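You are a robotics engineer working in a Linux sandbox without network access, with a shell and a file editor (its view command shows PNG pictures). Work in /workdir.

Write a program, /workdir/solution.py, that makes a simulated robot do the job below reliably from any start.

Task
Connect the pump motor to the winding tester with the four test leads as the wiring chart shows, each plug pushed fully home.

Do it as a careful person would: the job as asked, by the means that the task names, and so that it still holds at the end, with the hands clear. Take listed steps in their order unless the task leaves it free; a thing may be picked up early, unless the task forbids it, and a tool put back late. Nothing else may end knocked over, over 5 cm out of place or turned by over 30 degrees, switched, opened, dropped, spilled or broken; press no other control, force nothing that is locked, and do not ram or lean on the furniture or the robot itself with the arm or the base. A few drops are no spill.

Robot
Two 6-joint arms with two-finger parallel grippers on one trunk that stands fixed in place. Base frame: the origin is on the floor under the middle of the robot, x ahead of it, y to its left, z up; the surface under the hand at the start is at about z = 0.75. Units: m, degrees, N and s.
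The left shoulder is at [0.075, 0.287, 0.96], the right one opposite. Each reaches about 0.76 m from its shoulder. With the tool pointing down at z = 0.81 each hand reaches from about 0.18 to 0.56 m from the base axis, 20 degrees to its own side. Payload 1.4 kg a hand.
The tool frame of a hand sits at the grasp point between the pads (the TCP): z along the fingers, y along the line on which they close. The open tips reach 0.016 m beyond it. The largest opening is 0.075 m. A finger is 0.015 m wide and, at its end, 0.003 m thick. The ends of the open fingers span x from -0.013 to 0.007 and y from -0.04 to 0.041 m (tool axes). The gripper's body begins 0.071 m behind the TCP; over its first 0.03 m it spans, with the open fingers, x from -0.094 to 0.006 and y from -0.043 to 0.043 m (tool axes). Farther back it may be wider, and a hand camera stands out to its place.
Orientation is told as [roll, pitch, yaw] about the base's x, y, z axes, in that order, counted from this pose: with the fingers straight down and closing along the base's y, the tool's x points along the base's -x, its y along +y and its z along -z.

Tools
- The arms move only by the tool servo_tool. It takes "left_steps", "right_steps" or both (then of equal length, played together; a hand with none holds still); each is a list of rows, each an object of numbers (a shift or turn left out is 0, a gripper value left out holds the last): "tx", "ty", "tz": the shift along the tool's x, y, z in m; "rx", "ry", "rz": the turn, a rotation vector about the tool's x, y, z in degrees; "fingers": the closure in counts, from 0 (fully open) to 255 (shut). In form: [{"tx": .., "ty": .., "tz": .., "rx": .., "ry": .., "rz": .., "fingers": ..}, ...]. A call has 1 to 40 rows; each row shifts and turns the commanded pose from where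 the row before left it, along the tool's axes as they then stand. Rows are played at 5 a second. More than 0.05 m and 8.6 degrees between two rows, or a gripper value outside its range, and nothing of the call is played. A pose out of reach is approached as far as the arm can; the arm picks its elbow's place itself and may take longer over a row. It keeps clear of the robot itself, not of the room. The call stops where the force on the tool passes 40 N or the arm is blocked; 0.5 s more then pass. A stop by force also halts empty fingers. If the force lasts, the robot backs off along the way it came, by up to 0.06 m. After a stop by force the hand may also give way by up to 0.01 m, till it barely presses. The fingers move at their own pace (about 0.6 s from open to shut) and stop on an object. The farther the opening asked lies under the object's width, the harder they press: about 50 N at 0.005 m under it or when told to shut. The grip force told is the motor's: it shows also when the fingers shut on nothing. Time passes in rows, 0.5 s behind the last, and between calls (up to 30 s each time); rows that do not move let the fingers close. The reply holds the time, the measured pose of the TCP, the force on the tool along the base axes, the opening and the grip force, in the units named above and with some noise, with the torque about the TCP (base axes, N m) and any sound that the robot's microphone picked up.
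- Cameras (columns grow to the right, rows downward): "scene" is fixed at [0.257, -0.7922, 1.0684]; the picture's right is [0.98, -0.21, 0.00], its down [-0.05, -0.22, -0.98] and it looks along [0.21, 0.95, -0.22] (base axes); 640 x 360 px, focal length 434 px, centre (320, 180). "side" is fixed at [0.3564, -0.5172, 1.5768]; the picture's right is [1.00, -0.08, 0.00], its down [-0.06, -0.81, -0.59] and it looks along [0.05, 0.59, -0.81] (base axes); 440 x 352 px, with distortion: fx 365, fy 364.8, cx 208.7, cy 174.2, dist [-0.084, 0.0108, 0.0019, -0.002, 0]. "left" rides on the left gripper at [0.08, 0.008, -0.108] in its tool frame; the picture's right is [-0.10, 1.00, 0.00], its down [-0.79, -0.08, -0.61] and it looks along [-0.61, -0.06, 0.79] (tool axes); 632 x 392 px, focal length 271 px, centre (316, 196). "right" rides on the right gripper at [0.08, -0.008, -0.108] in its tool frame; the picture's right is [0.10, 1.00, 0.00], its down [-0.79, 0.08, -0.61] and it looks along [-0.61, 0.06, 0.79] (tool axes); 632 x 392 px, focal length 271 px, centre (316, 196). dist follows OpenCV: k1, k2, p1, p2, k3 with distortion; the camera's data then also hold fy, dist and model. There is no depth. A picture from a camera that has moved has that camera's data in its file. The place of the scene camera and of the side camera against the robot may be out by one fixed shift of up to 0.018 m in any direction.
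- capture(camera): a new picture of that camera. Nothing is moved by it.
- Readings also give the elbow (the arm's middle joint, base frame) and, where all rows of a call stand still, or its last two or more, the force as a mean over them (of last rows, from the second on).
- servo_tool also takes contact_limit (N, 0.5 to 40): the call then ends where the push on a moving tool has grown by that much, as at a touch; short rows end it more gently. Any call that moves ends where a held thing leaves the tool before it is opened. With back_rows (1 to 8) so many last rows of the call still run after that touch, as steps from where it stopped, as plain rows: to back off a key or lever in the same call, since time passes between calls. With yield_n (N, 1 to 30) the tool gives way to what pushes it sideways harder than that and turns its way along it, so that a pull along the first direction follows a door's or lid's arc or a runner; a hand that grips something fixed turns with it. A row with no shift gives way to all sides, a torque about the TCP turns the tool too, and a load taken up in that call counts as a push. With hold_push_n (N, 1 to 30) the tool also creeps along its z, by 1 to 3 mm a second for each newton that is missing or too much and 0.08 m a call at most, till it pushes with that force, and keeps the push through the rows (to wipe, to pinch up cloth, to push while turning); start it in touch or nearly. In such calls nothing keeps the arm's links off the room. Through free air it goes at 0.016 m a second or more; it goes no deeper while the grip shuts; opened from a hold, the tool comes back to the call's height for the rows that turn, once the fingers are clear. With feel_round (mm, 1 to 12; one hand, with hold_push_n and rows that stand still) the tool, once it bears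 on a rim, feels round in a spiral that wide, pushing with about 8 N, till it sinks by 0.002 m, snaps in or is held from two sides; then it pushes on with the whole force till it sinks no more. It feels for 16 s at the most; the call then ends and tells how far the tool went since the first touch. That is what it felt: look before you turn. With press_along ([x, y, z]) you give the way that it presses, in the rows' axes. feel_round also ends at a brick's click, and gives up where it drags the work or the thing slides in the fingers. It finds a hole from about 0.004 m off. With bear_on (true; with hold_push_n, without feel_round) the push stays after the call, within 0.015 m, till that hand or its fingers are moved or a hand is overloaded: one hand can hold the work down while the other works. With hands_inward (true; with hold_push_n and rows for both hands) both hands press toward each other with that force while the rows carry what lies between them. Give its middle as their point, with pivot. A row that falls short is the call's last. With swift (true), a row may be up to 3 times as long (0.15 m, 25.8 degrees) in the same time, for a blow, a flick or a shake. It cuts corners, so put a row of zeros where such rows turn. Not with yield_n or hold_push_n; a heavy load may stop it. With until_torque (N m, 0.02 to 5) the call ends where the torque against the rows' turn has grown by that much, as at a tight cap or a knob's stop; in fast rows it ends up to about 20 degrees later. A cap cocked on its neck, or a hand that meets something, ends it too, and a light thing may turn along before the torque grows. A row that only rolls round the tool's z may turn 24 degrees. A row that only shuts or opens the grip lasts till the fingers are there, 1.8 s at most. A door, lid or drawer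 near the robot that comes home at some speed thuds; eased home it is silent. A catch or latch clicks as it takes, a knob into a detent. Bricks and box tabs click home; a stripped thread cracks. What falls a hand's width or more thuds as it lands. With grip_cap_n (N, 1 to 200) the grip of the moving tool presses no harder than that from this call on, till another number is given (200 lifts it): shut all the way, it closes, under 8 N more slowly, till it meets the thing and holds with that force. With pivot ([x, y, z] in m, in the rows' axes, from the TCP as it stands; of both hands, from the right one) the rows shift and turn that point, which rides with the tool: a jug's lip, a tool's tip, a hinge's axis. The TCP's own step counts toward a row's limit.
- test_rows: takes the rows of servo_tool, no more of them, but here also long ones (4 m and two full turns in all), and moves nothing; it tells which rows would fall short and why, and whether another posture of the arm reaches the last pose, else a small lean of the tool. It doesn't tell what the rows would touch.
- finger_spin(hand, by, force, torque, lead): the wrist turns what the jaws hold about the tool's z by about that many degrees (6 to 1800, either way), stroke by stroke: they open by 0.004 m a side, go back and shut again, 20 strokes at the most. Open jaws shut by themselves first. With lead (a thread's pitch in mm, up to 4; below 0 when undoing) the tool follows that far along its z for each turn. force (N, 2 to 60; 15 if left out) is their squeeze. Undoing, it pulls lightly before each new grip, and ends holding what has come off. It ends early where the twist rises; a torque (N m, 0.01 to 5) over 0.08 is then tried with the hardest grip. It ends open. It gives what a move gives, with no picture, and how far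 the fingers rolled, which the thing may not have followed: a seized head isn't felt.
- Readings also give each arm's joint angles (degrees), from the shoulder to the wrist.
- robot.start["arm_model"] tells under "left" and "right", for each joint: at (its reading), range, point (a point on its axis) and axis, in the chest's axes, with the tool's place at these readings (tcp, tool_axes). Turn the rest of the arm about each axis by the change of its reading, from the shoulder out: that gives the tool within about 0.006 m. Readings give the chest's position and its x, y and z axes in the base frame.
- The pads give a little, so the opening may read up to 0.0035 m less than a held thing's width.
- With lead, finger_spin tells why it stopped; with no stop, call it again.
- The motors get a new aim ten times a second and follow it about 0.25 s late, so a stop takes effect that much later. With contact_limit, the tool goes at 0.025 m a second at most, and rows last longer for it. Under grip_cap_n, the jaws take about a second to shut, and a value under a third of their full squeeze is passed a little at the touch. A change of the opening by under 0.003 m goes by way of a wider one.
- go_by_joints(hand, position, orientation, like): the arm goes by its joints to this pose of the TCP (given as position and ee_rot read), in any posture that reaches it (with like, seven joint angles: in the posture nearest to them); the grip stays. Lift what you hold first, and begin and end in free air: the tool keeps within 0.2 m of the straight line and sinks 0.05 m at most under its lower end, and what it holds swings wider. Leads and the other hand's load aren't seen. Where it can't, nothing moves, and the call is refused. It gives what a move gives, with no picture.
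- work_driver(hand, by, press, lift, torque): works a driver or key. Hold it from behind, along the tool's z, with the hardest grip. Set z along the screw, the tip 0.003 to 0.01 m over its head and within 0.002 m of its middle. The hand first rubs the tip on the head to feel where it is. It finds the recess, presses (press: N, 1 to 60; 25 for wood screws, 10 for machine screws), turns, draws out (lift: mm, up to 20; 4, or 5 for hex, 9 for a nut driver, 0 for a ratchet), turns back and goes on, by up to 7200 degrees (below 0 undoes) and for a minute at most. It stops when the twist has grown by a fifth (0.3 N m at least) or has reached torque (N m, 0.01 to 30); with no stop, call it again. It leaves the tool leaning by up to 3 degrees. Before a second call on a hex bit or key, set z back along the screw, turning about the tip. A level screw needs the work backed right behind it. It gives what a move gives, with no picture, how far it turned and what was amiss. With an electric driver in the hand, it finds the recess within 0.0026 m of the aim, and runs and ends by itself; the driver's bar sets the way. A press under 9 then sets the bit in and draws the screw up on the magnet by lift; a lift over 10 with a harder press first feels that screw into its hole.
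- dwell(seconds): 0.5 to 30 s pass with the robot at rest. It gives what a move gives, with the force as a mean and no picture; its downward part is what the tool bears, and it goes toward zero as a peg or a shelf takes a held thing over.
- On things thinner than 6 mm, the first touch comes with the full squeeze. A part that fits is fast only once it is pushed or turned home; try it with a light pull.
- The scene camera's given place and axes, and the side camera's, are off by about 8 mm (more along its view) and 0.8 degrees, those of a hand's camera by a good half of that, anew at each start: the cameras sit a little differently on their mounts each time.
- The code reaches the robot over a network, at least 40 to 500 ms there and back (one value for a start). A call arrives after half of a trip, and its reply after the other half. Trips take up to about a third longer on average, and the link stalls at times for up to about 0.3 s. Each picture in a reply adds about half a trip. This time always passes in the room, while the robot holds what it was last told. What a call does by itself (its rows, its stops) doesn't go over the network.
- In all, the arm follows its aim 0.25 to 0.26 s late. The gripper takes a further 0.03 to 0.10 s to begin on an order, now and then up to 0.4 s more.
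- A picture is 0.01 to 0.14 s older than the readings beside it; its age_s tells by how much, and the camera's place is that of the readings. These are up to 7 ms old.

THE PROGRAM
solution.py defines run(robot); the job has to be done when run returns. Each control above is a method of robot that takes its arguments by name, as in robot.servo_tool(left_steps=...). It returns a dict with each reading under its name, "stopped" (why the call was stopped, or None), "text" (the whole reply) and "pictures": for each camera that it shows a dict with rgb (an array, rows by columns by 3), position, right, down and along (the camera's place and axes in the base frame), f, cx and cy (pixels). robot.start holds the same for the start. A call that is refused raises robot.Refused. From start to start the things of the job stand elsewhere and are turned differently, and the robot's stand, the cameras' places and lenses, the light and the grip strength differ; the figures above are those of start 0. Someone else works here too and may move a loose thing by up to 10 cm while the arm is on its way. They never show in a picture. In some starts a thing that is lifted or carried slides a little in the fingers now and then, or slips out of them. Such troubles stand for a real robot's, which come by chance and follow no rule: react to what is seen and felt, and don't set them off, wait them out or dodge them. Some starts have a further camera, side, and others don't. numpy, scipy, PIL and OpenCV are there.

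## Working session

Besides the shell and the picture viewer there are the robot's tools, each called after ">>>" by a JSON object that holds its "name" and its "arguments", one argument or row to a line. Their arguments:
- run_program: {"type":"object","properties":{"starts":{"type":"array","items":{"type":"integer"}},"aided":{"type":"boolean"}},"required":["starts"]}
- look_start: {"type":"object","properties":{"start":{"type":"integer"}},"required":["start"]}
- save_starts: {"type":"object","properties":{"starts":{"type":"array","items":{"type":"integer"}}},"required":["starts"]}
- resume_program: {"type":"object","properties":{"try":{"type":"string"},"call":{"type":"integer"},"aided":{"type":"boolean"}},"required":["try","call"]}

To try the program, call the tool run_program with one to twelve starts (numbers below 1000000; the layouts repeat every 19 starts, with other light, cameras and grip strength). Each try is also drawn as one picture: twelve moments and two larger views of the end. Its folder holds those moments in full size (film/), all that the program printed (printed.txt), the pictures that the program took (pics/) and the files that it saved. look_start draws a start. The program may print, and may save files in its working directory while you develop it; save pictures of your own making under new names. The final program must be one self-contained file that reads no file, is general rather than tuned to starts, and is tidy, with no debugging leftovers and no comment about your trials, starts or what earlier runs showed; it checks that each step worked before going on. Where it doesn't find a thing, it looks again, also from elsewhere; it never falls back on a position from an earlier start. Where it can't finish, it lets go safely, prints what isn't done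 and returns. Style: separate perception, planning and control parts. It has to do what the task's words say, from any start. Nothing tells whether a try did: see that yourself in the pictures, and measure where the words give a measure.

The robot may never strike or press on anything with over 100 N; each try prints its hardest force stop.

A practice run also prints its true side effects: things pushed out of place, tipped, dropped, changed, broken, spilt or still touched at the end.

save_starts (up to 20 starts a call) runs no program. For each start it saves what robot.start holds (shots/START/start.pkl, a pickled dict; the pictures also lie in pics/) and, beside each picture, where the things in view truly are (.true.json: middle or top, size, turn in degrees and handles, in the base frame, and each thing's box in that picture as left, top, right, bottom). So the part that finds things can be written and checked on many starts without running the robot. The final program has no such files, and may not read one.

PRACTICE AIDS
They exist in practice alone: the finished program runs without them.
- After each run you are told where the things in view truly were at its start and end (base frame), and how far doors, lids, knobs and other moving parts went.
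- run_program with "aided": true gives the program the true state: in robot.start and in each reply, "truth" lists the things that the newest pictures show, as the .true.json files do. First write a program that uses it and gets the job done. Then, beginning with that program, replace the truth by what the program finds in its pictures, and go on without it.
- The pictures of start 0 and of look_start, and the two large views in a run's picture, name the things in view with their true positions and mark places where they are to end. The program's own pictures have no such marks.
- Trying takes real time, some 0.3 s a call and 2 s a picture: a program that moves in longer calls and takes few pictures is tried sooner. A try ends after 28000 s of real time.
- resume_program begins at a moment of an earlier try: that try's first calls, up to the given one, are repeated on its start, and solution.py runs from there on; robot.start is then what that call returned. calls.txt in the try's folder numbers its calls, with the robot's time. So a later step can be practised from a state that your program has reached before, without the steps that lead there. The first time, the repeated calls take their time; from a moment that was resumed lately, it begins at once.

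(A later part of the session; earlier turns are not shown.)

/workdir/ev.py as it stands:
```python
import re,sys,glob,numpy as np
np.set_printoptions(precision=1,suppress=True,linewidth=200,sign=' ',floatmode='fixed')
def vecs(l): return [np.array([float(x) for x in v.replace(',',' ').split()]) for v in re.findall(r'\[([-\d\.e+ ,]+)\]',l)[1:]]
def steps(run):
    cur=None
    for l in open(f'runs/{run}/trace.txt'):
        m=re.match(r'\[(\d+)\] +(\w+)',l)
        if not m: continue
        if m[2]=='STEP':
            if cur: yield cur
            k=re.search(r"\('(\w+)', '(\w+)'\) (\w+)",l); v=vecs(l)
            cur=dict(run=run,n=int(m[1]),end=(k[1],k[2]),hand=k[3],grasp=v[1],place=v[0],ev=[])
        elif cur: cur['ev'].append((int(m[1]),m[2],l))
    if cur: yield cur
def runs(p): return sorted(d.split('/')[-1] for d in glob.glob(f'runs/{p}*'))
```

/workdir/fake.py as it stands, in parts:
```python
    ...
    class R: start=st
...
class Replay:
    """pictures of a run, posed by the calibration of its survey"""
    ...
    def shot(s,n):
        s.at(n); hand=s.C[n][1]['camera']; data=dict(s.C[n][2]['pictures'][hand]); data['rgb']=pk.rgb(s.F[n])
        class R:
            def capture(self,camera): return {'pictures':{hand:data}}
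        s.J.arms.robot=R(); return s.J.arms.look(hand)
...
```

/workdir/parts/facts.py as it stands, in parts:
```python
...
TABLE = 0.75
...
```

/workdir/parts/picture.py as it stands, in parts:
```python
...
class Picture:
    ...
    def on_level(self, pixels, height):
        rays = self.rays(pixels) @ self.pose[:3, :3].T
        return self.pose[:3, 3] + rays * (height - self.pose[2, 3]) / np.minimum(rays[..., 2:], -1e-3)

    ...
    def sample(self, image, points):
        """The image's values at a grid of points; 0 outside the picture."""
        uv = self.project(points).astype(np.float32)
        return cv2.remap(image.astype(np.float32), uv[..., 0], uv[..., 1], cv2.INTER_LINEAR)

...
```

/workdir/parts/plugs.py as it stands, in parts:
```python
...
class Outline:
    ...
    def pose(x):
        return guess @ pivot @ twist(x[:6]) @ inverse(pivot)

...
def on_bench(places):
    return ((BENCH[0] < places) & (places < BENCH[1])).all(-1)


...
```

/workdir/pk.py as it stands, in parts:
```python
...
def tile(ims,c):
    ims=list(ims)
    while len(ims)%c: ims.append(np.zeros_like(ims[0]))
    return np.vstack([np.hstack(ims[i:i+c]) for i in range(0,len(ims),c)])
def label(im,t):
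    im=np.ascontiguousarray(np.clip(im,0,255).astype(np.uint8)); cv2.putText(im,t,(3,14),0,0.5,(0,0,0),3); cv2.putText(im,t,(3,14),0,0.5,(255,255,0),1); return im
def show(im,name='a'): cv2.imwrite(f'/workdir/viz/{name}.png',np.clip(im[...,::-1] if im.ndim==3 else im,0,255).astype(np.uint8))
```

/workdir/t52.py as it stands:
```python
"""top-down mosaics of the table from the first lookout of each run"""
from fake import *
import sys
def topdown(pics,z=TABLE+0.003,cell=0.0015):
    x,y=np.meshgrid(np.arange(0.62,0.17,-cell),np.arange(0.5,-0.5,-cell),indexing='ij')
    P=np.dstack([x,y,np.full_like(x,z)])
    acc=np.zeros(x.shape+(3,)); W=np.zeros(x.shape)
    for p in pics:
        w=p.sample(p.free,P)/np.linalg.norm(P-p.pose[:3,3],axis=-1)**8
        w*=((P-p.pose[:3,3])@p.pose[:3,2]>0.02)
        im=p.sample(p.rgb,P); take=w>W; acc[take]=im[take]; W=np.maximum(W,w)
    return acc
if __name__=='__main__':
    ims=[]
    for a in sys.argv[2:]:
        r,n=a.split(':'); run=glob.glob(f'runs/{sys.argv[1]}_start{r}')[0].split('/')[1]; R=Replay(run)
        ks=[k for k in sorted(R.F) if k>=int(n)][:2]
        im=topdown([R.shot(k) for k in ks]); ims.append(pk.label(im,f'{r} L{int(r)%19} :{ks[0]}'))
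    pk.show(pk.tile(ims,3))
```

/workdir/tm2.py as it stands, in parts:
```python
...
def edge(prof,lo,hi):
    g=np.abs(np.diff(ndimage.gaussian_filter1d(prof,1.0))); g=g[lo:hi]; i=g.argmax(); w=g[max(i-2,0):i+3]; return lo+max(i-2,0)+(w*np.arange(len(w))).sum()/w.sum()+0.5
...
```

```bash
cd /workdir && cat t47.py | head -40; python3 t47.py 016 4
```

```text
"""attempts at holes"""
from ev import *
for r in runs(sys.argv[1]):
    for s in steps(r):
        E=s['ev']; L=[]
        for i,e in enumerate(E):
            if e[1] in('CAUGHT','MISSED'):
                back=E[:i][::-1]; g=lambda k,j=0:vecs([x for x in back if x[1]==k][j][2])
                rd=g('ready'); T=[x[2] for x in back if x[1]=='capture' and f"('{s['end'][0][0]}', (0.5" in x[2] or x[1]=='capture' and f"('{s['end'][0][0]}', (0.49" in x[2]]
                t=re.findall(r"\('%s', \((0.[45]\d*, [-\d.]+, 0.8\d*)\), [-\d.]+, (\d+)"%s['end'][0][0],T[0]) if T else ''
                L.append(f"   {e[0]} {e[1][0]} aim{rd[0]} astray{rd[1]} tip{vecs(e[2])[0]} hold{g('hold')[0]} ag{np.round(100*g('locate')[2][[1,3]]).astype(int)} {t}".replace('[ ','[').replace('  ',' '))
        if len(L)>int(sys.argv[2]): print(r[-3:],s['end'],s['hand'],s['grasp']); print('\n'.join(L))
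128 ('red', 'motor') left [ 33.0   0.0   0.0]
  97 M aim[-0.5 0.0] astray[0.2 -0.1 1.3] tip[2.5 -0.2 -1.4] hold[-0.1 -1.4 -1.3] ag[99 51] [('0.553, 0.23, 0.821', '15')]
  107 M aim[-1.0 0.2] astray[-0.3 0.2 2.7] tip[0.8 0.4 -1.5] hold[-0.1 -1.5 -1.3] ag[99 47] [('0.551, 0.23, 0.821', '16')]
  117 M aim[-0.8 -1.0] astray[-0.2 0.1 3.9] tip[2.8 -2.0 -1.5] hold[-0.2 -1.1 -1.5] ag[99 47] [('0.553, 0.228, 0.821', '16')]
  128 M aim[0.2 0.8] astray[0.4 -0.3 3.9] tip[1.1 1.0 -1.4] hold[-0.2 -1.4 -1.5] ag[99 45] [('0.551, 0.231, 0.821', '16')]
  139 M aim[0.5 -1.0] astray[0.8 0.2 5.5] tip[3.0 -2.0 -1.4] hold[-0.2 -1.3 -1.5] ag[99 50] [('0.553, 0.228, 0.821', '15')]
  150 M aim[-0.5 1.5] astray[1.0 -0.3 3.2] tip[3.4 0.6 -1.5] hold[-0.2 -1.2 -1.5] ag[99 50] [('0.554, 0.23, 0.821', '16')]
  161 M aim[-1.0 1.5] astray[0.8 -0.0 1.9] tip[2.3 0.9 -1.6] hold[-0.2 -1.1 -1.5] ag[99 47] [('0.553, 0.231, 0.821', '15')]
  172 M aim[-2.0 -0.2] astray[0.4 -0.4 5.3] tip[3.1 -1.7 -1.6] hold[-0.2 -1.4 -1.5] ag[99 53] [('0.553, 0.228, 0.821', '16')]
  183 M aim[0.0 -1.5] astray[0.4 -0.1 5.2] tip[1.1 -2.1 -1.3] hold[-0.2 -1.1 -1.6] ag[99 47] [('0.552, 0.228, 0.821', '15')]
140 ('green', 'motor') left [27.0  0.0 -8.0]
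  378 M aim[-0.5 0.0] astray[0.1 -0.6 2.3] tip[1.1 0.6 -1.4] hold[-0.3 0.8 -0.3] ag[94 87] [('0.552, 0.22, 0.82', '3')]
  389 M aim[-0.5 0.5] astray[0.2 0.4 4.9] tip[-5.6 -7.9 -1.8] hold[-0.4 1.0 -0.6] ag[82 84] [('0.551, 0.22, 0.814', '2')]
  398 M aim[-1.2 0.0] astray[-0.3 0.1 4.0] tip[8.1 0.4 -0.4] hold[-0.3 2.9 -3.1] ag[95 93] [('0.559, 0.22, 0.822', '3')]
  409 M aim[0.5 -0.2] astray[-0.5 0.9 4.3] tip[1.5 0.8 -1.2] hold[-0.4 1.6 -0.9] ag[91 93] [('0.553, 0.221, 0.821', '2')]
  420 M aim[0.5 -0.8] astray[0.4 -0.2 4.6] tip[8.5 -0.9 -0.0] hold[-0.1 3.1 -3.4] ag[93 95] [('0.56, 0.219, 0.822', '3')]
  431 M aim[-1.0 -1.2] astray[0.5 0.2 4.6] tip[7.9 -1.6 0.1] hold[-0.3 3.5 -3.9] ag[95 97] [('0.56, 0.219, 0.822', '3')]
  440 M aim[-1.5 1.2] astray[-0.1 0.0 2.8] tip[1.5 1.4 0.7] hold[-0.2 1.8 -1.0] ag[92 97] [('0.554, 0.222, 0.821', '2')]
  451 C aim[-1.8 -1.2] astray[1.2 -0.9 4.1] tip[-3.1 -1.8 -7.2] hold[-0.4 1.7 -1.1] ag[ 91 100] [('0.551, 0.22, 0.812', '1')]
141 ('green', 'motor') right [ 33.0   0.0   0.0]
  354 M aim[-0.5 0.0] astray[0.7 0.4 1.7] tip[0.6 1.2 -2.0] hold[0.7 4.9 -0.5] ag[97 78] [('0.503, 0.121, 0.82', '24')]
  365 M aim[-1.0 -0.2] astray[1.2 -0.0 4.7] tip[0.1 1.2 -1.9] hold[0.6 5.2 -0.5] ag[97 78] [('0.501, 0.119, 0.825', '23')]
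  376 M aim[-1.2 0.0] astray[1.5 0.4 5.1] tip[0.6 2.0 -1.9] hold[0.5 5.6 -0.3] ag[97 76] [('0.504, 0.122, 0.82', '23'), ('0.509, -0.26, 0.816', '0')]
  387 M aim[-1.2 0.0] astray[-0.1 0.6 4.2] tip[0.3 1.7 -2.0] hold[0.6 4.4 -0.3] ag[96 83] [('0.502, 0.122, 0.82', '23')]
  398 M aim[-1.0 -0.8] astray[-0.1 -0.1 3.8] tip[0.8 -1.1 -1.8] hold[0.8 4.8 -0.4] ag[96 84] [('0.502, 0.119, 0.82', '24')]
  407 M aim[-0.8 1.5] astray[0.2 0.1 4.6] tip[0.4 2.1 -2.0] hold[0.9 3.4 -0.3] ag[96 82] [('0.502, 0.122, 0.82', '24')]
  418 M aim[0.0 -1.5] astray[-0.9 0.1 2.7] tip[-0.4 -1.6 -1.8] hold[0.2 2.7 -0.2] ag[95 85] [('0.501, 0.119, 0.82', '23')]
  429 M aim[-2.0 0.0] astray[0.0 -0.7 5.5] tip[-0.3 0.1 -1.8] hold[0.5 4.4 -0.5] ag[96 85] [('0.501, 0.121, 0.82', '23')]
  440 M aim[0.8 -1.2] astray[0.1 0.4 4.4] tip[2.7 -1.8 -1.9] hold[0.3 4.9 -0.6] ag[96 85] [('0.504, 0.119, 0.82', '24')]
```

```bash
cd /workdir && cat > t59.py <<'E'
from t52 import *
ims=[]
for a in sys.argv[2:]:
    r,n=a.split(':'); run=f'{sys.argv[1]}_start{r}'; R=Replay(run)
    k=[k for k in sorted(R.F) if k>=int(n)][0]
    ims.append(pk.label(topdown([R.shot(k)]),f'{r} L{int(r)%19} :{k}'))
pk.show(pk.tile(ims,3))
E
python3 t59.py 016 139:32 141:32 130:32 138:32 131:32 128:32 141:184 130:216 124:135; cat exp2.py; cat fake.py; cat parts/picture.py
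```

```text
def near_pose(room, hand, tool, place):
    toward, tilt, lean = combinations(range(-180, 180, 10), range(0, 121, 10), range(-40, 41, 10))
    tools = frame(hand_rotation(toward, tilt, lean), place)
    cost = Rotation.from_matrix(tools[:, :3, :3] @ tool[:3, :3].T).magnitude() + room.strain(hand, tools, HELD_GAP)
    return tools[best(cost)]


def take(self, hand, colour):
    options = []
    for plug in self.layout.plugs[colour]:
        for extra, kind in ((0, direct_grasps), (3, carrying_grasps)):
            c, g = kind(self.room, hand, plug)
            options.append(Step(c.min() + extra, (colour, "motor"), hand, plug, g[c.argmin()], None))
    step = min(options, key=lambda s: s.cost)
    trace("STEP", step.cost, step.end, step.hand, step.plug[:3, 3], False)
    self.pick(step)
    return self.hold


def work(self):
    arms = self.arms
    travel = arms.travel
    for first, second, inner in (("red", "yellow", "right"), ("blue", "green", "left")):
        self.withdraw()
        outer = OTHER[inner]; side = SIDE[outer]
        self.layout = self.read_table(list(self.look_with_both(self.LOOKOUTS[0]).values()))
        try:
            held = take(self, inner, first)
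            tool = arms.tool(inner)
            arms.travel({inner: near_pose(self.room, inner, tool, [0.35, tool[1, 3] - side * 0.16, 0.85])}, carrying=True)
            arms.travel({outer: mirrored(outer, *self.LOOKOUTS[0])}, gap=FULL_GAP)
            self.layout = self.read_table([arms.look(outer)])
            arms.robot.capture(camera="scene")
            arms.travel = lambda goals, **k: None if list(goals) == [inner] else travel(goals, **k)
            take(self, outer, second)
            arms.travel = travel
            for yo, yi in ((0.3, None), (0.55, -0.25), (0.76, -0.36)):
                goals = {outer: near_pose(self.room, outer, arms.tool(outer), [0.37, side * yo, 0.88])}
                if yi: goals[inner] = near_pose(self.room, inner, arms.tool(inner), [0.37, side * yi, 0.88])
                arms.travel(goals, carrying=True)
                trace("drawn", arms.tool(outer)[:3, 3], arms.tool(inner)[:3, 3], arms.gap(outer), arms.gap(inner))
                arms.robot.capture(camera="scene")
            self.lay_down(lying_plug(np.array([0.40, side * 0.3, LYING]), -side * 90.0))
            arms.robot.capture(camera="scene")
            self.hold = held._replace(end=(first, "tester" if inner == "right" else "motor"))
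            self.insert()
        except Setback as s:
            arms.travel = travel
            trace("SETBACK", s)
        self.withdraw()
        self.look_with_both(self.LOOKOUTS[0])
        self.look_with_both(self.LOOKOUTS[1])
        break


Job.work = work
import os; os.environ['OMP_NUM_THREADS']='1'; os.environ['OPENBLAS_NUM_THREADS']='1'
import pickle,sys,numpy as np,time,json,glob
from solution import *
def setup(run='007_start0'):
    C=pickle.load(open(f'runs/{run}/calls.pkl','rb')); st=C[0][2]
    class R: start=st
    J=Job(R)
    line=[l for l in open(f'runs/{run}/trace.txt') if 'survey' in l][0]
    d=eval('['+line.split('survey ')[1].split("} [")[0].rstrip().rstrip('}').replace('} {','},{').replace('array','np.array')+'}]')
    J.calibration.places,J.calibration.arms=d
    return J


import pk,re
class Replay:
    """pictures of a run, posed by the calibration of its survey"""
    def __init__(s,run):
        s.run=run; s.J=setup(run); s.C,s.F=pk.load(run); s.L=open(f'runs/{run}/trace.txt').read().split('\n')
        P=s.J.calibration.places
        my=np.round(P['motor'][1]/0.05)*0.05; mx=np.round((P['motor'][0]-0.002)/0.05)*0.05+0.002
        s.true={'motor':np.array([mx,my,0.7978]),'tester':np.array([mx+0.0072,my-0.3,0.804])}
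    def at(s,n):
        s.J.arms.reading=[c[2] for c in s.C[:n+1] if c[0]!='capture'][-1]
    def shot(s,n):
        s.at(n); hand=s.C[n][1]['camera']; data=dict(s.C[n][2]['pictures'][hand]); data['rgb']=pk.rgb(s.F[n])
        class R:
            def capture(self,camera): return {'pictures':{hand:data}}
        s.J.arms.robot=R(); return s.J.arms.look(hand)
    def events(s):
        end=hand=None
        for l in s.L:
            m=re.match(r'\[(\d+)\] (\w+)',l)
            if not m: continue
            if m[2]=='STEP': end=eval(re.search(r"\('.*?'\)",l)[0]); hand='left' if ' left ' in l else 'right'
            yield int(m[1]),m[2],hand,end,l
    def truth(s,n,end):
        sock=s.true[end[1]]+[0,SOCKET_Y[SOCKETS[end[1]].index(WIRING[end[0]][end[1]])],0]
        T=[t for t in s.C[n][2].get('truth',[]) if t['name']==end[0]+' test plug']
        if not T: return None
        t=min(T,key=lambda t:np.linalg.norm(np.array(t['centre'])-sock)); return np.array(t['centre'])-sock,t['tilt'],t['yaw']


if __name__=='__main__':
    J=setup(); cal,room=J.calibration,J.room
    for h in HANDS:
        for p in J.SURVEY+J.WIDER_SURVEY+J.LOOKOUTS+[J.REST]:
            q,m=cal.joints(h,mirrored(h,*p)); print(h,p,q.round(),m.round(),np.round(room.clearances(h,q,0.075,(cal.joints(OTHER[h],mirrored(OTHER[h],*p))[0],0.075)),3))
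    for my in (0.15,0.2,0.25):
        cal.places['motor'][1]=my; cal.places['tester'][1]=my-0.3; room.plugged=set()
        for end in ENDS:
            for h in HANDS:
                t=time.time(); k,tw=plan_insertion(room,h,USUAL_HOLD,end); o=''
                if np.isfinite(k):
                    s=room.socket(*end); home=upright(USUAL_HOLD,s,tw); q=cal.joints(h,shifted(home,PIN*Z))[0]; w=OTHER[h]
                    v=plan_view(room,w,s,tw+110*SIDE[w],(q,HELD_GAP))
                    if v is not None:
                        e=(v@cal.mount(w))[:3,3]-s-0.015*Z; qw=cal.joints(w,v)[0]
                        r=room.route(w,cal.joints(w,mirrored(w,*J.REST))[0],qw,SHUT_GAP,(cal.joints(h,standoff(home))[0],HELD_GAP))
                        o=(np.linalg.norm(e).round(2),wrap(azimuth(e)-tw).round(),(90-angle_between(e,Z)).round(),v[:3,3].round(2),np.round(room.clearances(w,qw,SHUT_GAP,(q,HELD_GAP)),3),r and len(r))
                    else: o='NO VIEW'
                print(my,end,h,np.round(k,2),tw.round(),*o,round(time.time()-t,2))
            room.plugged.add(end)


# ======================================================================================
# Perception
# ======================================================================================

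def blur(image, sigma):
    return cv2.GaussianBlur(image, (0, 0), sigma).reshape(image.shape)


def grow(mask, radius):
    size = 2 * int(round(radius)) + 1
    return cv2.dilate(mask.astype(np.uint8), cv2.getStructuringElement(cv2.MORPH_ELLIPSE, (size, size))) > 0


def camera_pose(data):
    axes = np.array([data["right"], data["down"], data["along"]], float).T
    return frame(Rotation.from_matrix(axes).as_matrix(), data["position"])


class Picture:
    """A pinhole picture with the best known pose of its camera."""

    def __init__(self, data, pose):
        self.rgb = np.asarray(data["rgb"], np.float32)
        self.pose = pose
        self.f = float(data["f"])
        self.centre = np.array([data["cx"], data["cy"]]) - 0.5
        self.size = np.array(self.rgb.shape[1::-1])
        self.free = np.ones(self.rgb.shape[:2], bool)
        hue, self.saturation, self.value = cv2.split(cv2.cvtColor(blur(self.rgb, 0.7) / 255, cv2.COLOR_RGB2HSV))
        self.tints = {colour: (self.saturation > 0.08) & ((hue - low) % 360 < high - low)
                      for colour, (low, high) in HUES.items()}
        self.masks = {colour: tint & (self.saturation > 0.42) & (self.value > 0.08) for colour, tint in self.tints.items()}
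        self.masks["blue"] &= ~grow(self.masks["red"], 2)

    def pixels(self, in_camera):
        return in_camera[..., :2] / np.maximum(in_camera[..., 2:], 1e-3) * self.f + self.centre

    def project(self, points):
        return self.pixels((np.asarray(points) - self.pose[:3, 3]) @ self.pose[:3, :3])

    def rays(self, pixels):
        """Directions in the camera's frame, of unit depth."""
        flat = (np.asarray(pixels, float) - self.centre) / self.f
        return np.concatenate([flat, np.ones(flat.shape[:-1] + (1,))], -1)

    def on_level(self, pixels, height):
        rays = self.rays(pixels) @ self.pose[:3, :3].T
        return self.pose[:3, 3] + rays * (height - self.pose[2, 3]) / np.minimum(rays[..., 2:], -1e-3)

    def pixels_per_metre(self, point):
        return self.f / max((point - self.pose[:3, 3]) @ self.pose[:3, 2], 0.02)

    def sample(self, image, points):
        """The image's values at a grid of points; 0 outside the picture."""
        uv = self.project(points).astype(np.float32)
        return cv2.remap(image.astype(np.float32), uv[..., 0], uv[..., 1], cv2.INTER_LINEAR)

    def silhouette(self, hulls):
        mask = np.zeros(self.free.shape, np.uint8)
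        for points in hulls:
            if ((points - self.pose[:3, 3]) @ self.pose[:3, 2]).max() > 0.02:
                corners = np.int32(np.clip(self.project(points), -8000, 8000) * 8)
                cv2.fillConvexPoly(mask, cv2.convexHull(corners), 1, shift=3)
        return mask > 0

    def cover(self, hulls, margin):
        """Marks what these convex things may hide."""
        self.free &= ~grow(self.silhouette(hulls), margin)

    def anchor(self, known, in_camera, information):
        """Corrects the camera's pose by a thing of known pose that was measured in the picture."""
        expected = inverse(self.pose) @ known
        prior = np.diag(1 / np.array([0.003, 0.003, 0.003, 0.01, 0.01, 0.01]) ** 2)
        change = np.linalg.solve(information + prior, information @ untwist(inverse(expected) @ in_camera))
        self.pose = known @ inverse(expected @ twist(change))


def find_fingertips(pictures, mount):
    """The open fingers' tips, as points of the tool's frame and rays of its camera. The fingers are
    the grey shapes that stay in place while the background changes."""
    picture = pictures[0]
    vivid = np.minimum(np.max([p.saturation * p.value / (p.value + 0.04) for p in pictures], 0), 0.45)
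    found = []
    for side, sections in zip((-1, 1), finger_sections(FULL_GAP)):
        tip = (FINGERTIP + [0, FULL_GAP / 2, 0]) * [1, side, 1]
        expected = picture.pixels(apply(inverse(mount), tip))
        corners = picture.pixels(apply(inverse(mount), sections[:3].reshape(-1, 3))) - expected + [16, 10]
        wedge = np.zeros((36, 33), np.uint8)
        cv2.fillConvexPoly(wedge, cv2.convexHull(np.int32(corners * 8)), 255, cv2.LINE_AA, 3)
        left, top = np.maximum(expected - [56, 50], 0).astype(int)
        score = cv2.matchTemplate(vivid[top:top + 116, left:left + 113], -wedge.astype(np.float32), cv2.TM_CCOEFF_NORMED)
        score = cv2.resize(score, None, fx=5, fy=5, interpolation=cv2.INTER_CUBIC)
        if score.max() < 0.75:
            return None
        at = (np.array(np.unravel_index(score.argmax(), score.shape))[::-1] - 2) / 5
        found.append((tip, picture.rays(at + [left + 16, top + 10])))
    return tuple(map(np.array, zip(*found)))
```

View /workdir/viz/a.png

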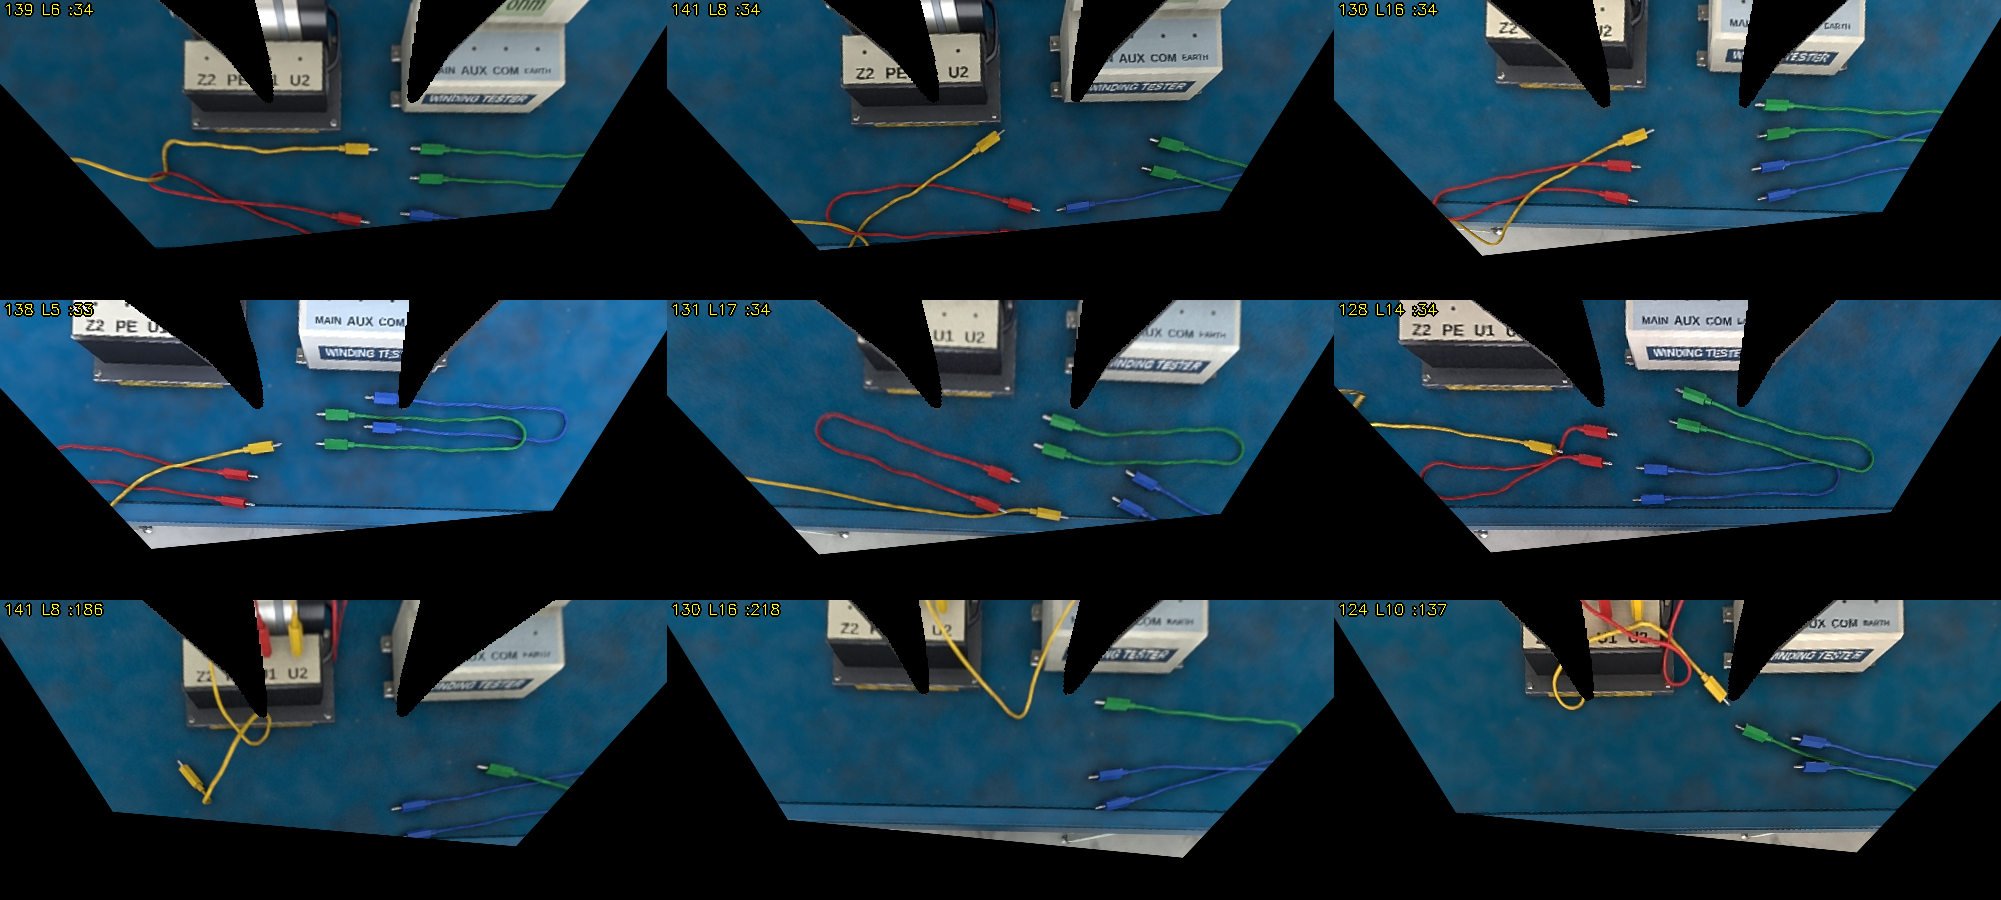

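```bash
cd /workdir && cp -r parts parts_old6 && cp solution.py sol_016.py && cat parts/geo.py | sed -n 1,110p; cat pk.py; cat build.sh; cat parts/calib.py
```

```text
import base64
import itertools
import zlib
from collections import Counter, namedtuple

import cv2
import numpy as np
from scipy import ndimage
from scipy.optimize import least_squares
from scipy.spatial.transform import Rotation

# ======================================================================================
# Geometry
# ======================================================================================

X, Y, Z = np.eye(3)
HANDS = ("left", "right")
SIDE = {"left": 1, "right": -1}
OTHER = {"left": "right", "right": "left"}


def unit(v):
    v = np.asarray(v, float)
    return v / (np.linalg.norm(v, axis=-1, keepdims=True) + 1e-15)


def turn(axis, degrees):
    """Rotation matrices about an axis; both arguments broadcast."""
    vec = np.asarray(axis, float) * np.radians(np.asarray(degrees, float))[..., None]
    return Rotation.from_rotvec(vec.reshape(-1, 3)).as_matrix().reshape(vec.shape + (3,))


def frame(rot, pos):
    """Homogeneous transforms from rotations and positions; both broadcast."""
    rot, pos = np.asarray(rot, float), np.asarray(pos, float)
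    out = np.zeros(np.broadcast_shapes(rot.shape[:-2], pos.shape[:-1]) + (4, 4))
    out[..., :3, :3], out[..., :3, 3], out[..., 3, 3] = rot, pos, 1.0
    return out


def twist(v):
    """The transform of a shift (m) and a rotation vector (rad), six numbers in all."""
    v = np.asarray(v, float)
    return frame(Rotation.from_rotvec(v[..., 3:]).as_matrix(), v[..., :3])


def untwist(pose):
    return np.concatenate([pose[..., :3, 3], Rotation.from_matrix(pose[..., :3, :3]).as_rotvec()], -1)


def inverse(pose):
    rot = np.swapaxes(pose[..., :3, :3], -1, -2)
    return frame(rot, -np.einsum("...ij,...j->...i", rot, pose[..., :3, 3]))


def apply(pose, points):
    return np.asarray(points, float) @ np.swapaxes(pose[..., :3, :3], -1, -2) + (
        pose[:3, 3] if pose.ndim == 2 else pose[..., None, :3, 3])


def shifted(pose, shift):
    return frame(pose[..., :3, :3], pose[..., :3, 3] + shift)


def heading(degrees):
    a = np.radians(degrees)
    return np.stack([np.cos(a), np.sin(a), np.zeros_like(a)], -1)


def azimuth(v):
    return np.degrees(np.arctan2(v[..., 1], v[..., 0]))


def wrap(degrees):
    return (degrees + 180.0) % 360.0 - 180.0


def angle_between(a, b):
    return np.degrees(np.arccos(np.clip(np.sum(unit(a) * unit(b), -1), -1, 1)))


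def hand_rotation(toward, tilt, lean=0.0):
    """Fingers down with the camera on the side `toward` (an azimuth), then the fingers
    tilted that way by `tilt` and leant sideways about that direction by `lean`."""
    return turn(Z, toward) @ turn(X, lean) @ turn(Y, -np.asarray(tilt, float)) @ np.diag([1.0, -1, -1])


def box_corners(low, high):
    return np.array(list(itertools.product(*zip(low, high))))


def robust_fit(misses, start, steps, rounds=6):
    """Gauss-Newton on `misses(x)`, which gives the misses and a weight for each."""
    x = np.array(start, float)
    for _ in range(rounds):
        miss, weight = misses(x)
        slopes = np.array([misses(x + steps * e)[0] - miss for e in np.eye(len(x))])
        x -= steps * np.linalg.solve(slopes * weight @ slopes.T + 1e-12 * np.eye(len(x)), slopes @ (weight * miss))
    return x


def straight_line(start, goal, step, max_turn=8.0):
    """Evenly spaced poses after `start` up to `goal`."""
    spin = Rotation.from_matrix(start[:3, :3].T @ goal[:3, :3]).as_rotvec()
    shift = goal[:3, 3] - start[:3, 3]
    count = int(np.ceil(max(np.linalg.norm(shift) / step, np.degrees(np.linalg.norm(spin)) / max_turn, 1)))
    share = np.arange(1, count + 1)[:, None] / count
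    return frame(start[:3, :3] @ Rotation.from_rotvec(share * spin).as_matrix(), start[:3, 3] + share * shift)


import pickle,glob,re,numpy as np,cv2,json
def load(run):
    C=pickle.load(open(f'/workdir/runs/{run}/calls.pkl','rb'))
    files=sorted(f for f in glob.glob(f'/workdir/runs/{run}/pics/*.png') if '/000_' not in f)
    files.sort(key=lambda f:int(f.split('/')[-1].split('_')[0]))
    caps=[n for n,c in enumerate(C) if c[0]=='capture']
    assert len(files)==len(caps),(len(files),len(caps))
    return C,dict(zip(caps,files))
def rgb(f): return cv2.imread(f)[...,::-1]
def tile(ims,c):
    ims=list(ims)
    while len(ims)%c: ims.append(np.zeros_like(ims[0]))
    return np.vstack([np.hstack(ims[i:i+c]) for i in range(0,len(ims),c)])
def label(im,t):
    im=np.ascontiguousarray(np.clip(im,0,255).astype(np.uint8)); cv2.putText(im,t,(3,14),0,0.5,(0,0,0),3); cv2.putText(im,t,(3,14),0,0.5,(255,255,0),1); return im
def show(im,name='a'): cv2.imwrite(f'/workdir/viz/{name}.png',np.clip(im[...,::-1] if im.ndim==3 else im,0,255).astype(np.uint8))
#!/bin/sh
# usage: build.sh main-part...
cd /workdir; cat parts/geo.py parts/facts.py parts/ink.py parts/picture.py parts/panel.py parts/plugs.py parts/calib.py parts/plan.py parts/arms.py parts/job.py "$@" > solution.py


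class Calibration:
    """Where the hands, their cameras and the two devices really are.

    Each arm has unknown joint offsets, a sag under the hand's weight, a shift of its readings and
    a seat of its camera. These and the devices' places are fitted to all that was seen."""

    ARM_SPREAD = np.r_[[1.6] * 6, [2.0] * 6, [0.003] * 3, [0.0045] * 3, [0.008] * 3]
    ARM_MEAN = np.r_[[0.0] * 6, 0.0, 1.5, 2.8, 6.0, 11.5, 5.0, 0.0, 0.0, 0.006, [0.0] * 6]
    PLATE_NOISE = np.diag(np.array([0.0007, 0.001, 0.0007, 0.006, 0.01, 0.004]) ** 2)

    def __init__(self, kinematics, mounts):
        self.kinematics, self.mounts = kinematics, mounts
        self.arms = {hand: self.ARM_MEAN.copy() for hand in HANDS}
        self.places = {}
        self.plates = {hand: [] for hand in HANDS}
        self.tips = {}

    def true_joints(self, hand, q):
        return q + self.arms[hand][:6] + self.arms[hand][6:12] * self.kinematics[hand].levers(q)

    def tool(self, hand, q):
        """The tool's pose at these joint readings."""
        return shifted(self.kinematics[hand].forward(self.true_joints(hand, q)), self.arms[hand][12:15])

    def joints(self, hand, tool):
        """The joint readings at which the tool has this pose, and their distance from the limits."""
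        q, margin = self.kinematics[hand].solve(shifted(tool, -self.arms[hand][12:15]))
        first = 2 * q - self.true_joints(hand, q)
        read = first + q - self.true_joints(hand, first)
        return read, np.minimum(margin + 2.0, self.kinematics[hand].margin(read))

    def mount(self, hand):
        """The camera's pose in the tool's frame."""
        return self.mounts[hand] @ twist(self.arms[hand][15:])

    def device(self, name):
        return frame(turn(Z, np.degrees(self.places[name][3])), self.places[name][:3])

    def add_plate(self, hand, q, name, in_camera, information):
        if name not in self.places:
            pose = self.tool(hand, q) @ self.mount(hand) @ in_camera
            self.places[name] = np.r_[pose[:3, 3], np.radians(azimuth(pose[:3, 0]))]
        spread = np.linalg.inv(information + 100 * np.eye(6)) + self.PLATE_NOISE
        self.plates[hand].append((q, name, in_camera, np.linalg.inv(np.linalg.cholesky(spread))))

    def add_tips(self, hand, points, rays):
        """Points of the fingers were seen along these rays of the hand's camera."""
        self.tips[hand] = (points, rays)

    def fit(self):
        names, size = list(self.places), len(self.ARM_MEAN)

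        def misses(x):
            self.arms = dict(zip(HANDS, x[:2 * size].reshape(2, -1)))
            self.places = dict(zip(names, x[2 * size:].reshape(-1, 4)))
            sure = [(self.arms[hand] - self.ARM_MEAN) / self.ARM_SPREAD for hand in HANDS]
            sure.append([(self.places[name][2] - TABLE - PLATE_HEIGHT[name]) / 0.001 for name in names])
            sure = np.concatenate(sure)
            found = np.concatenate([part for hand in HANDS for part in self.misses(hand)] + [[]])
            return np.r_[sure, found], np.r_[np.ones(len(sure)), 1 / np.sqrt(1 + (found / 2) ** 2)]

        start = np.concatenate([self.arms[hand] for hand in HANDS] + [self.places[name] for name in names])
        steps = np.r_[self.ARM_SPREAD, self.ARM_SPREAD, [0.01] * 4 * len(names)] * 0.01
        misses(robust_fit(misses, start, steps, rounds=2))

    def misses(self, hand):
        if self.plates[hand]:
            q, names, in_camera, whiten = zip(*self.plates[hand])
            devices = {name: inverse(self.device(name)) for name in self.places}
            seen = self.tool(hand, np.array(q)) @ self.mount(hand) @ np.array(in_camera)
            yield np.einsum("nij,nj->ni", whiten, untwist(np.array([devices[n] for n in names]) @ seen)).ravel()
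        if hand in self.tips:
            points, rays = self.tips[hand]
            seen = apply(inverse(self.mount(hand)), points)
            yield (seen[:, :2] / seen[:, 2:] - rays[:, :2]).ravel() / 0.002
```

```bash
cd /workdir && cat > parts/strands.py <<'E'


def ridge_of(mask):
    """The pixels along the middle of a mask's shapes, and each pixel's distance from their edge."""
    inward = cv2.distanceTransform(mask.astype(np.uint8), cv2.DIST_L2, 5)
    return mask & (inward > cv2.dilate(inward, np.ones((3, 3))) - 0.3), inward


def find_strands(pictures, colour):
    """Points in space along a lead, as far as three or more pictures agree on them, and its radius at each."""
    heights = TABLE + np.arange(0.002, 0.15, 0.002)
    ridges = [ridge_of(picture.masks[colour] & picture.free) for picture in pictures]
    nearness = [0.8 * np.exp(-(ndimage.distance_transform_edt(inward == 0) / 2) ** 2)
                + 0.2 * np.exp(-(ndimage.distance_transform_edt(~ridge) / 3) ** 2) for ridge, inward in ridges]
    found = [np.zeros((0, 5))]
    for index, (picture, (ridge, inward)) in enumerate(zip(pictures, ridges)):
        pixels = np.argwhere(ridge)[:20000]
        if len(pixels) > 10:
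            points = picture.on_level(pixels[:, None, ::-1], heights[:, None])
            support = sum(other.sample(near, points) for other, near in zip(pictures, nearness) if other is not picture)
            support = ndimage.gaussian_filter1d(support, 1.0, axis=1) - 2 * (heights - TABLE)
            points = points[np.arange(len(pixels)), support.argmax(1)]
            radii = (inward[ridge][:20000] - 0.5) * ((points - picture.pose[:3, 3]) @ picture.pose[:3, 2]) / picture.f
            found.append(np.c_[points, radii, np.full(len(points), index)][support.max(1) > 1.3])
    found = np.vstack(found)
    found = found[on_bench(found[:, :2])]
    tree, strands = cKDTree(found[:, :3]), []
    for first in np.unique(np.round(found[:, :3] / 0.003), axis=0, return_index=True)[1]:
        near = found[tree.query_ball_point(found[first, :3], 0.004)]
        if len(set(near[:, 4])) >= 3:
            strands.append(np.median(near[:, :4], 0))
    return np.reshape(strands, (-1, 4))
E
sed -i 's/from scipy.optimize import least_squares/from scipy.optimize import least_squares\nfrom scipy.spatial import cKDTree/' parts/geo.py
sed -i 's#parts/plugs.py#parts/plugs.py parts/strands.py#' build.sh && ./build.sh parts/debug.py
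cat > t60.py <<'E'
"""3D strands from the lookouts at/after a call"""
from fake import *
COL={'red':(255,60,60),'yellow':(255,220,0),'green':(0,220,80),'blue':(90,130,255)}
def plot(S,extra=()):
    top=np.full((300,640,3),30,np.uint8); front=np.full((130,640,3),50,np.uint8)
    for c,s in S.items():
        for x,y,z,r in s:
            u=int(320-y*800); cv2.circle(top,(u,int((0.62-x)*800)),max(int(r*500),0),COL[c],-1); cv2.circle(front,(u,int((0.905-z)*800)),max(int(r*500),0),COL[c],-1)
    for x,y,z in extra:
        u=int(320-y*800); cv2.circle(top,(u,int((0.62-x)*800)),6,(255,255,255),1); cv2.circle(front,(u,int((0.905-z)*800)),6,(255,255,255),1)
    return np.vstack([top,front])
def views(R,n,count): return [R.shot(k) for k in sorted(R.F) if k>=n][:count]
if __name__=='__main__':
  ims=[]
  for a in sys.argv[2:]:
    p,r,n=a.split(':'); R=Replay(f'{p}_start{r}'); P=views(R,int(n),int(sys.argv[1]))
    t=time.time(); S={c:find_strands(P,c) for c in COL}; print(a,len(P),time.time()-t,[len(s) for s in S.values()])
    ims+=[np.vstack([pk.label(cv2.resize(P[-1].rgb,(640,392)),a),plot(S)])]
  pk.show(pk.tile(ims,3))
E
grep -n "capture" runs/016_start140/trace.txt | tail -14 | cut -c1-30; grep -n "capture" runs/013_start119/trace.txt | tail -14 | cut -c1-30;  grep -n "capture" runs/013_start121/trace.txt | tail -14 | cut -c1-30
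```

```text
947:[504]   capture right []
953:[508]   capture right []
960:[512]   capture left []
961:[513]   capture right []
964:[515]   capture left []
965:[516]   capture right []
969:[518]   capture left []
970:[519]   capture right []
977:[521]   capture left []
978:[522]   capture right []
985:[524]   capture left []
986:[525]   capture right []
996:[527]   capture left []
997:[528]   capture right []
698:[385]   capture right [('g
705:[389]   capture left []
706:[390]   capture right []
712:[393]   capture left [('g'
722:[400]   capture left [('g'
723:[401]   capture right []
725:[403]   capture left []
726:[404]   capture right []
729:[406]   capture left []
730:[407]   capture right []
735:[409]   capture left []
736:[410]   capture right []
741:[412]   capture left []
742:[413]   capture right []
684:[357]   capture left []
692:[360]   capture right [('g
694:[361]   capture left []
700:[365]   capture left [('g'
707:[369]   capture left []
708:[370]   capture right []
712:[372]   capture left []
713:[373]   capture right []
717:[375]   capture left []
718:[376]   capture right []
723:[378]   capture left []
724:[379]   capture right []
729:[381]   capture left []
730:[382]   capture right []
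```

```bash
cd /workdir && python3 t60.py 10 016:124:318 016:140:512 016:138:593 013:119:400 013:121:369
```

```text
016:124:318 10 0.913454532623291 [649, 806, 574, 658]
016:140:512 10 0.7001454830169678 [417, 537, 482, 590]
016:138:593 6 0.4313795566558838 [341, 227, 326, 366]
013:119:400 10 0.8172776699066162 [538, 577, 606, 614]
013:121:369 10 0.836977481842041 [673, 733, 712, 945]
```

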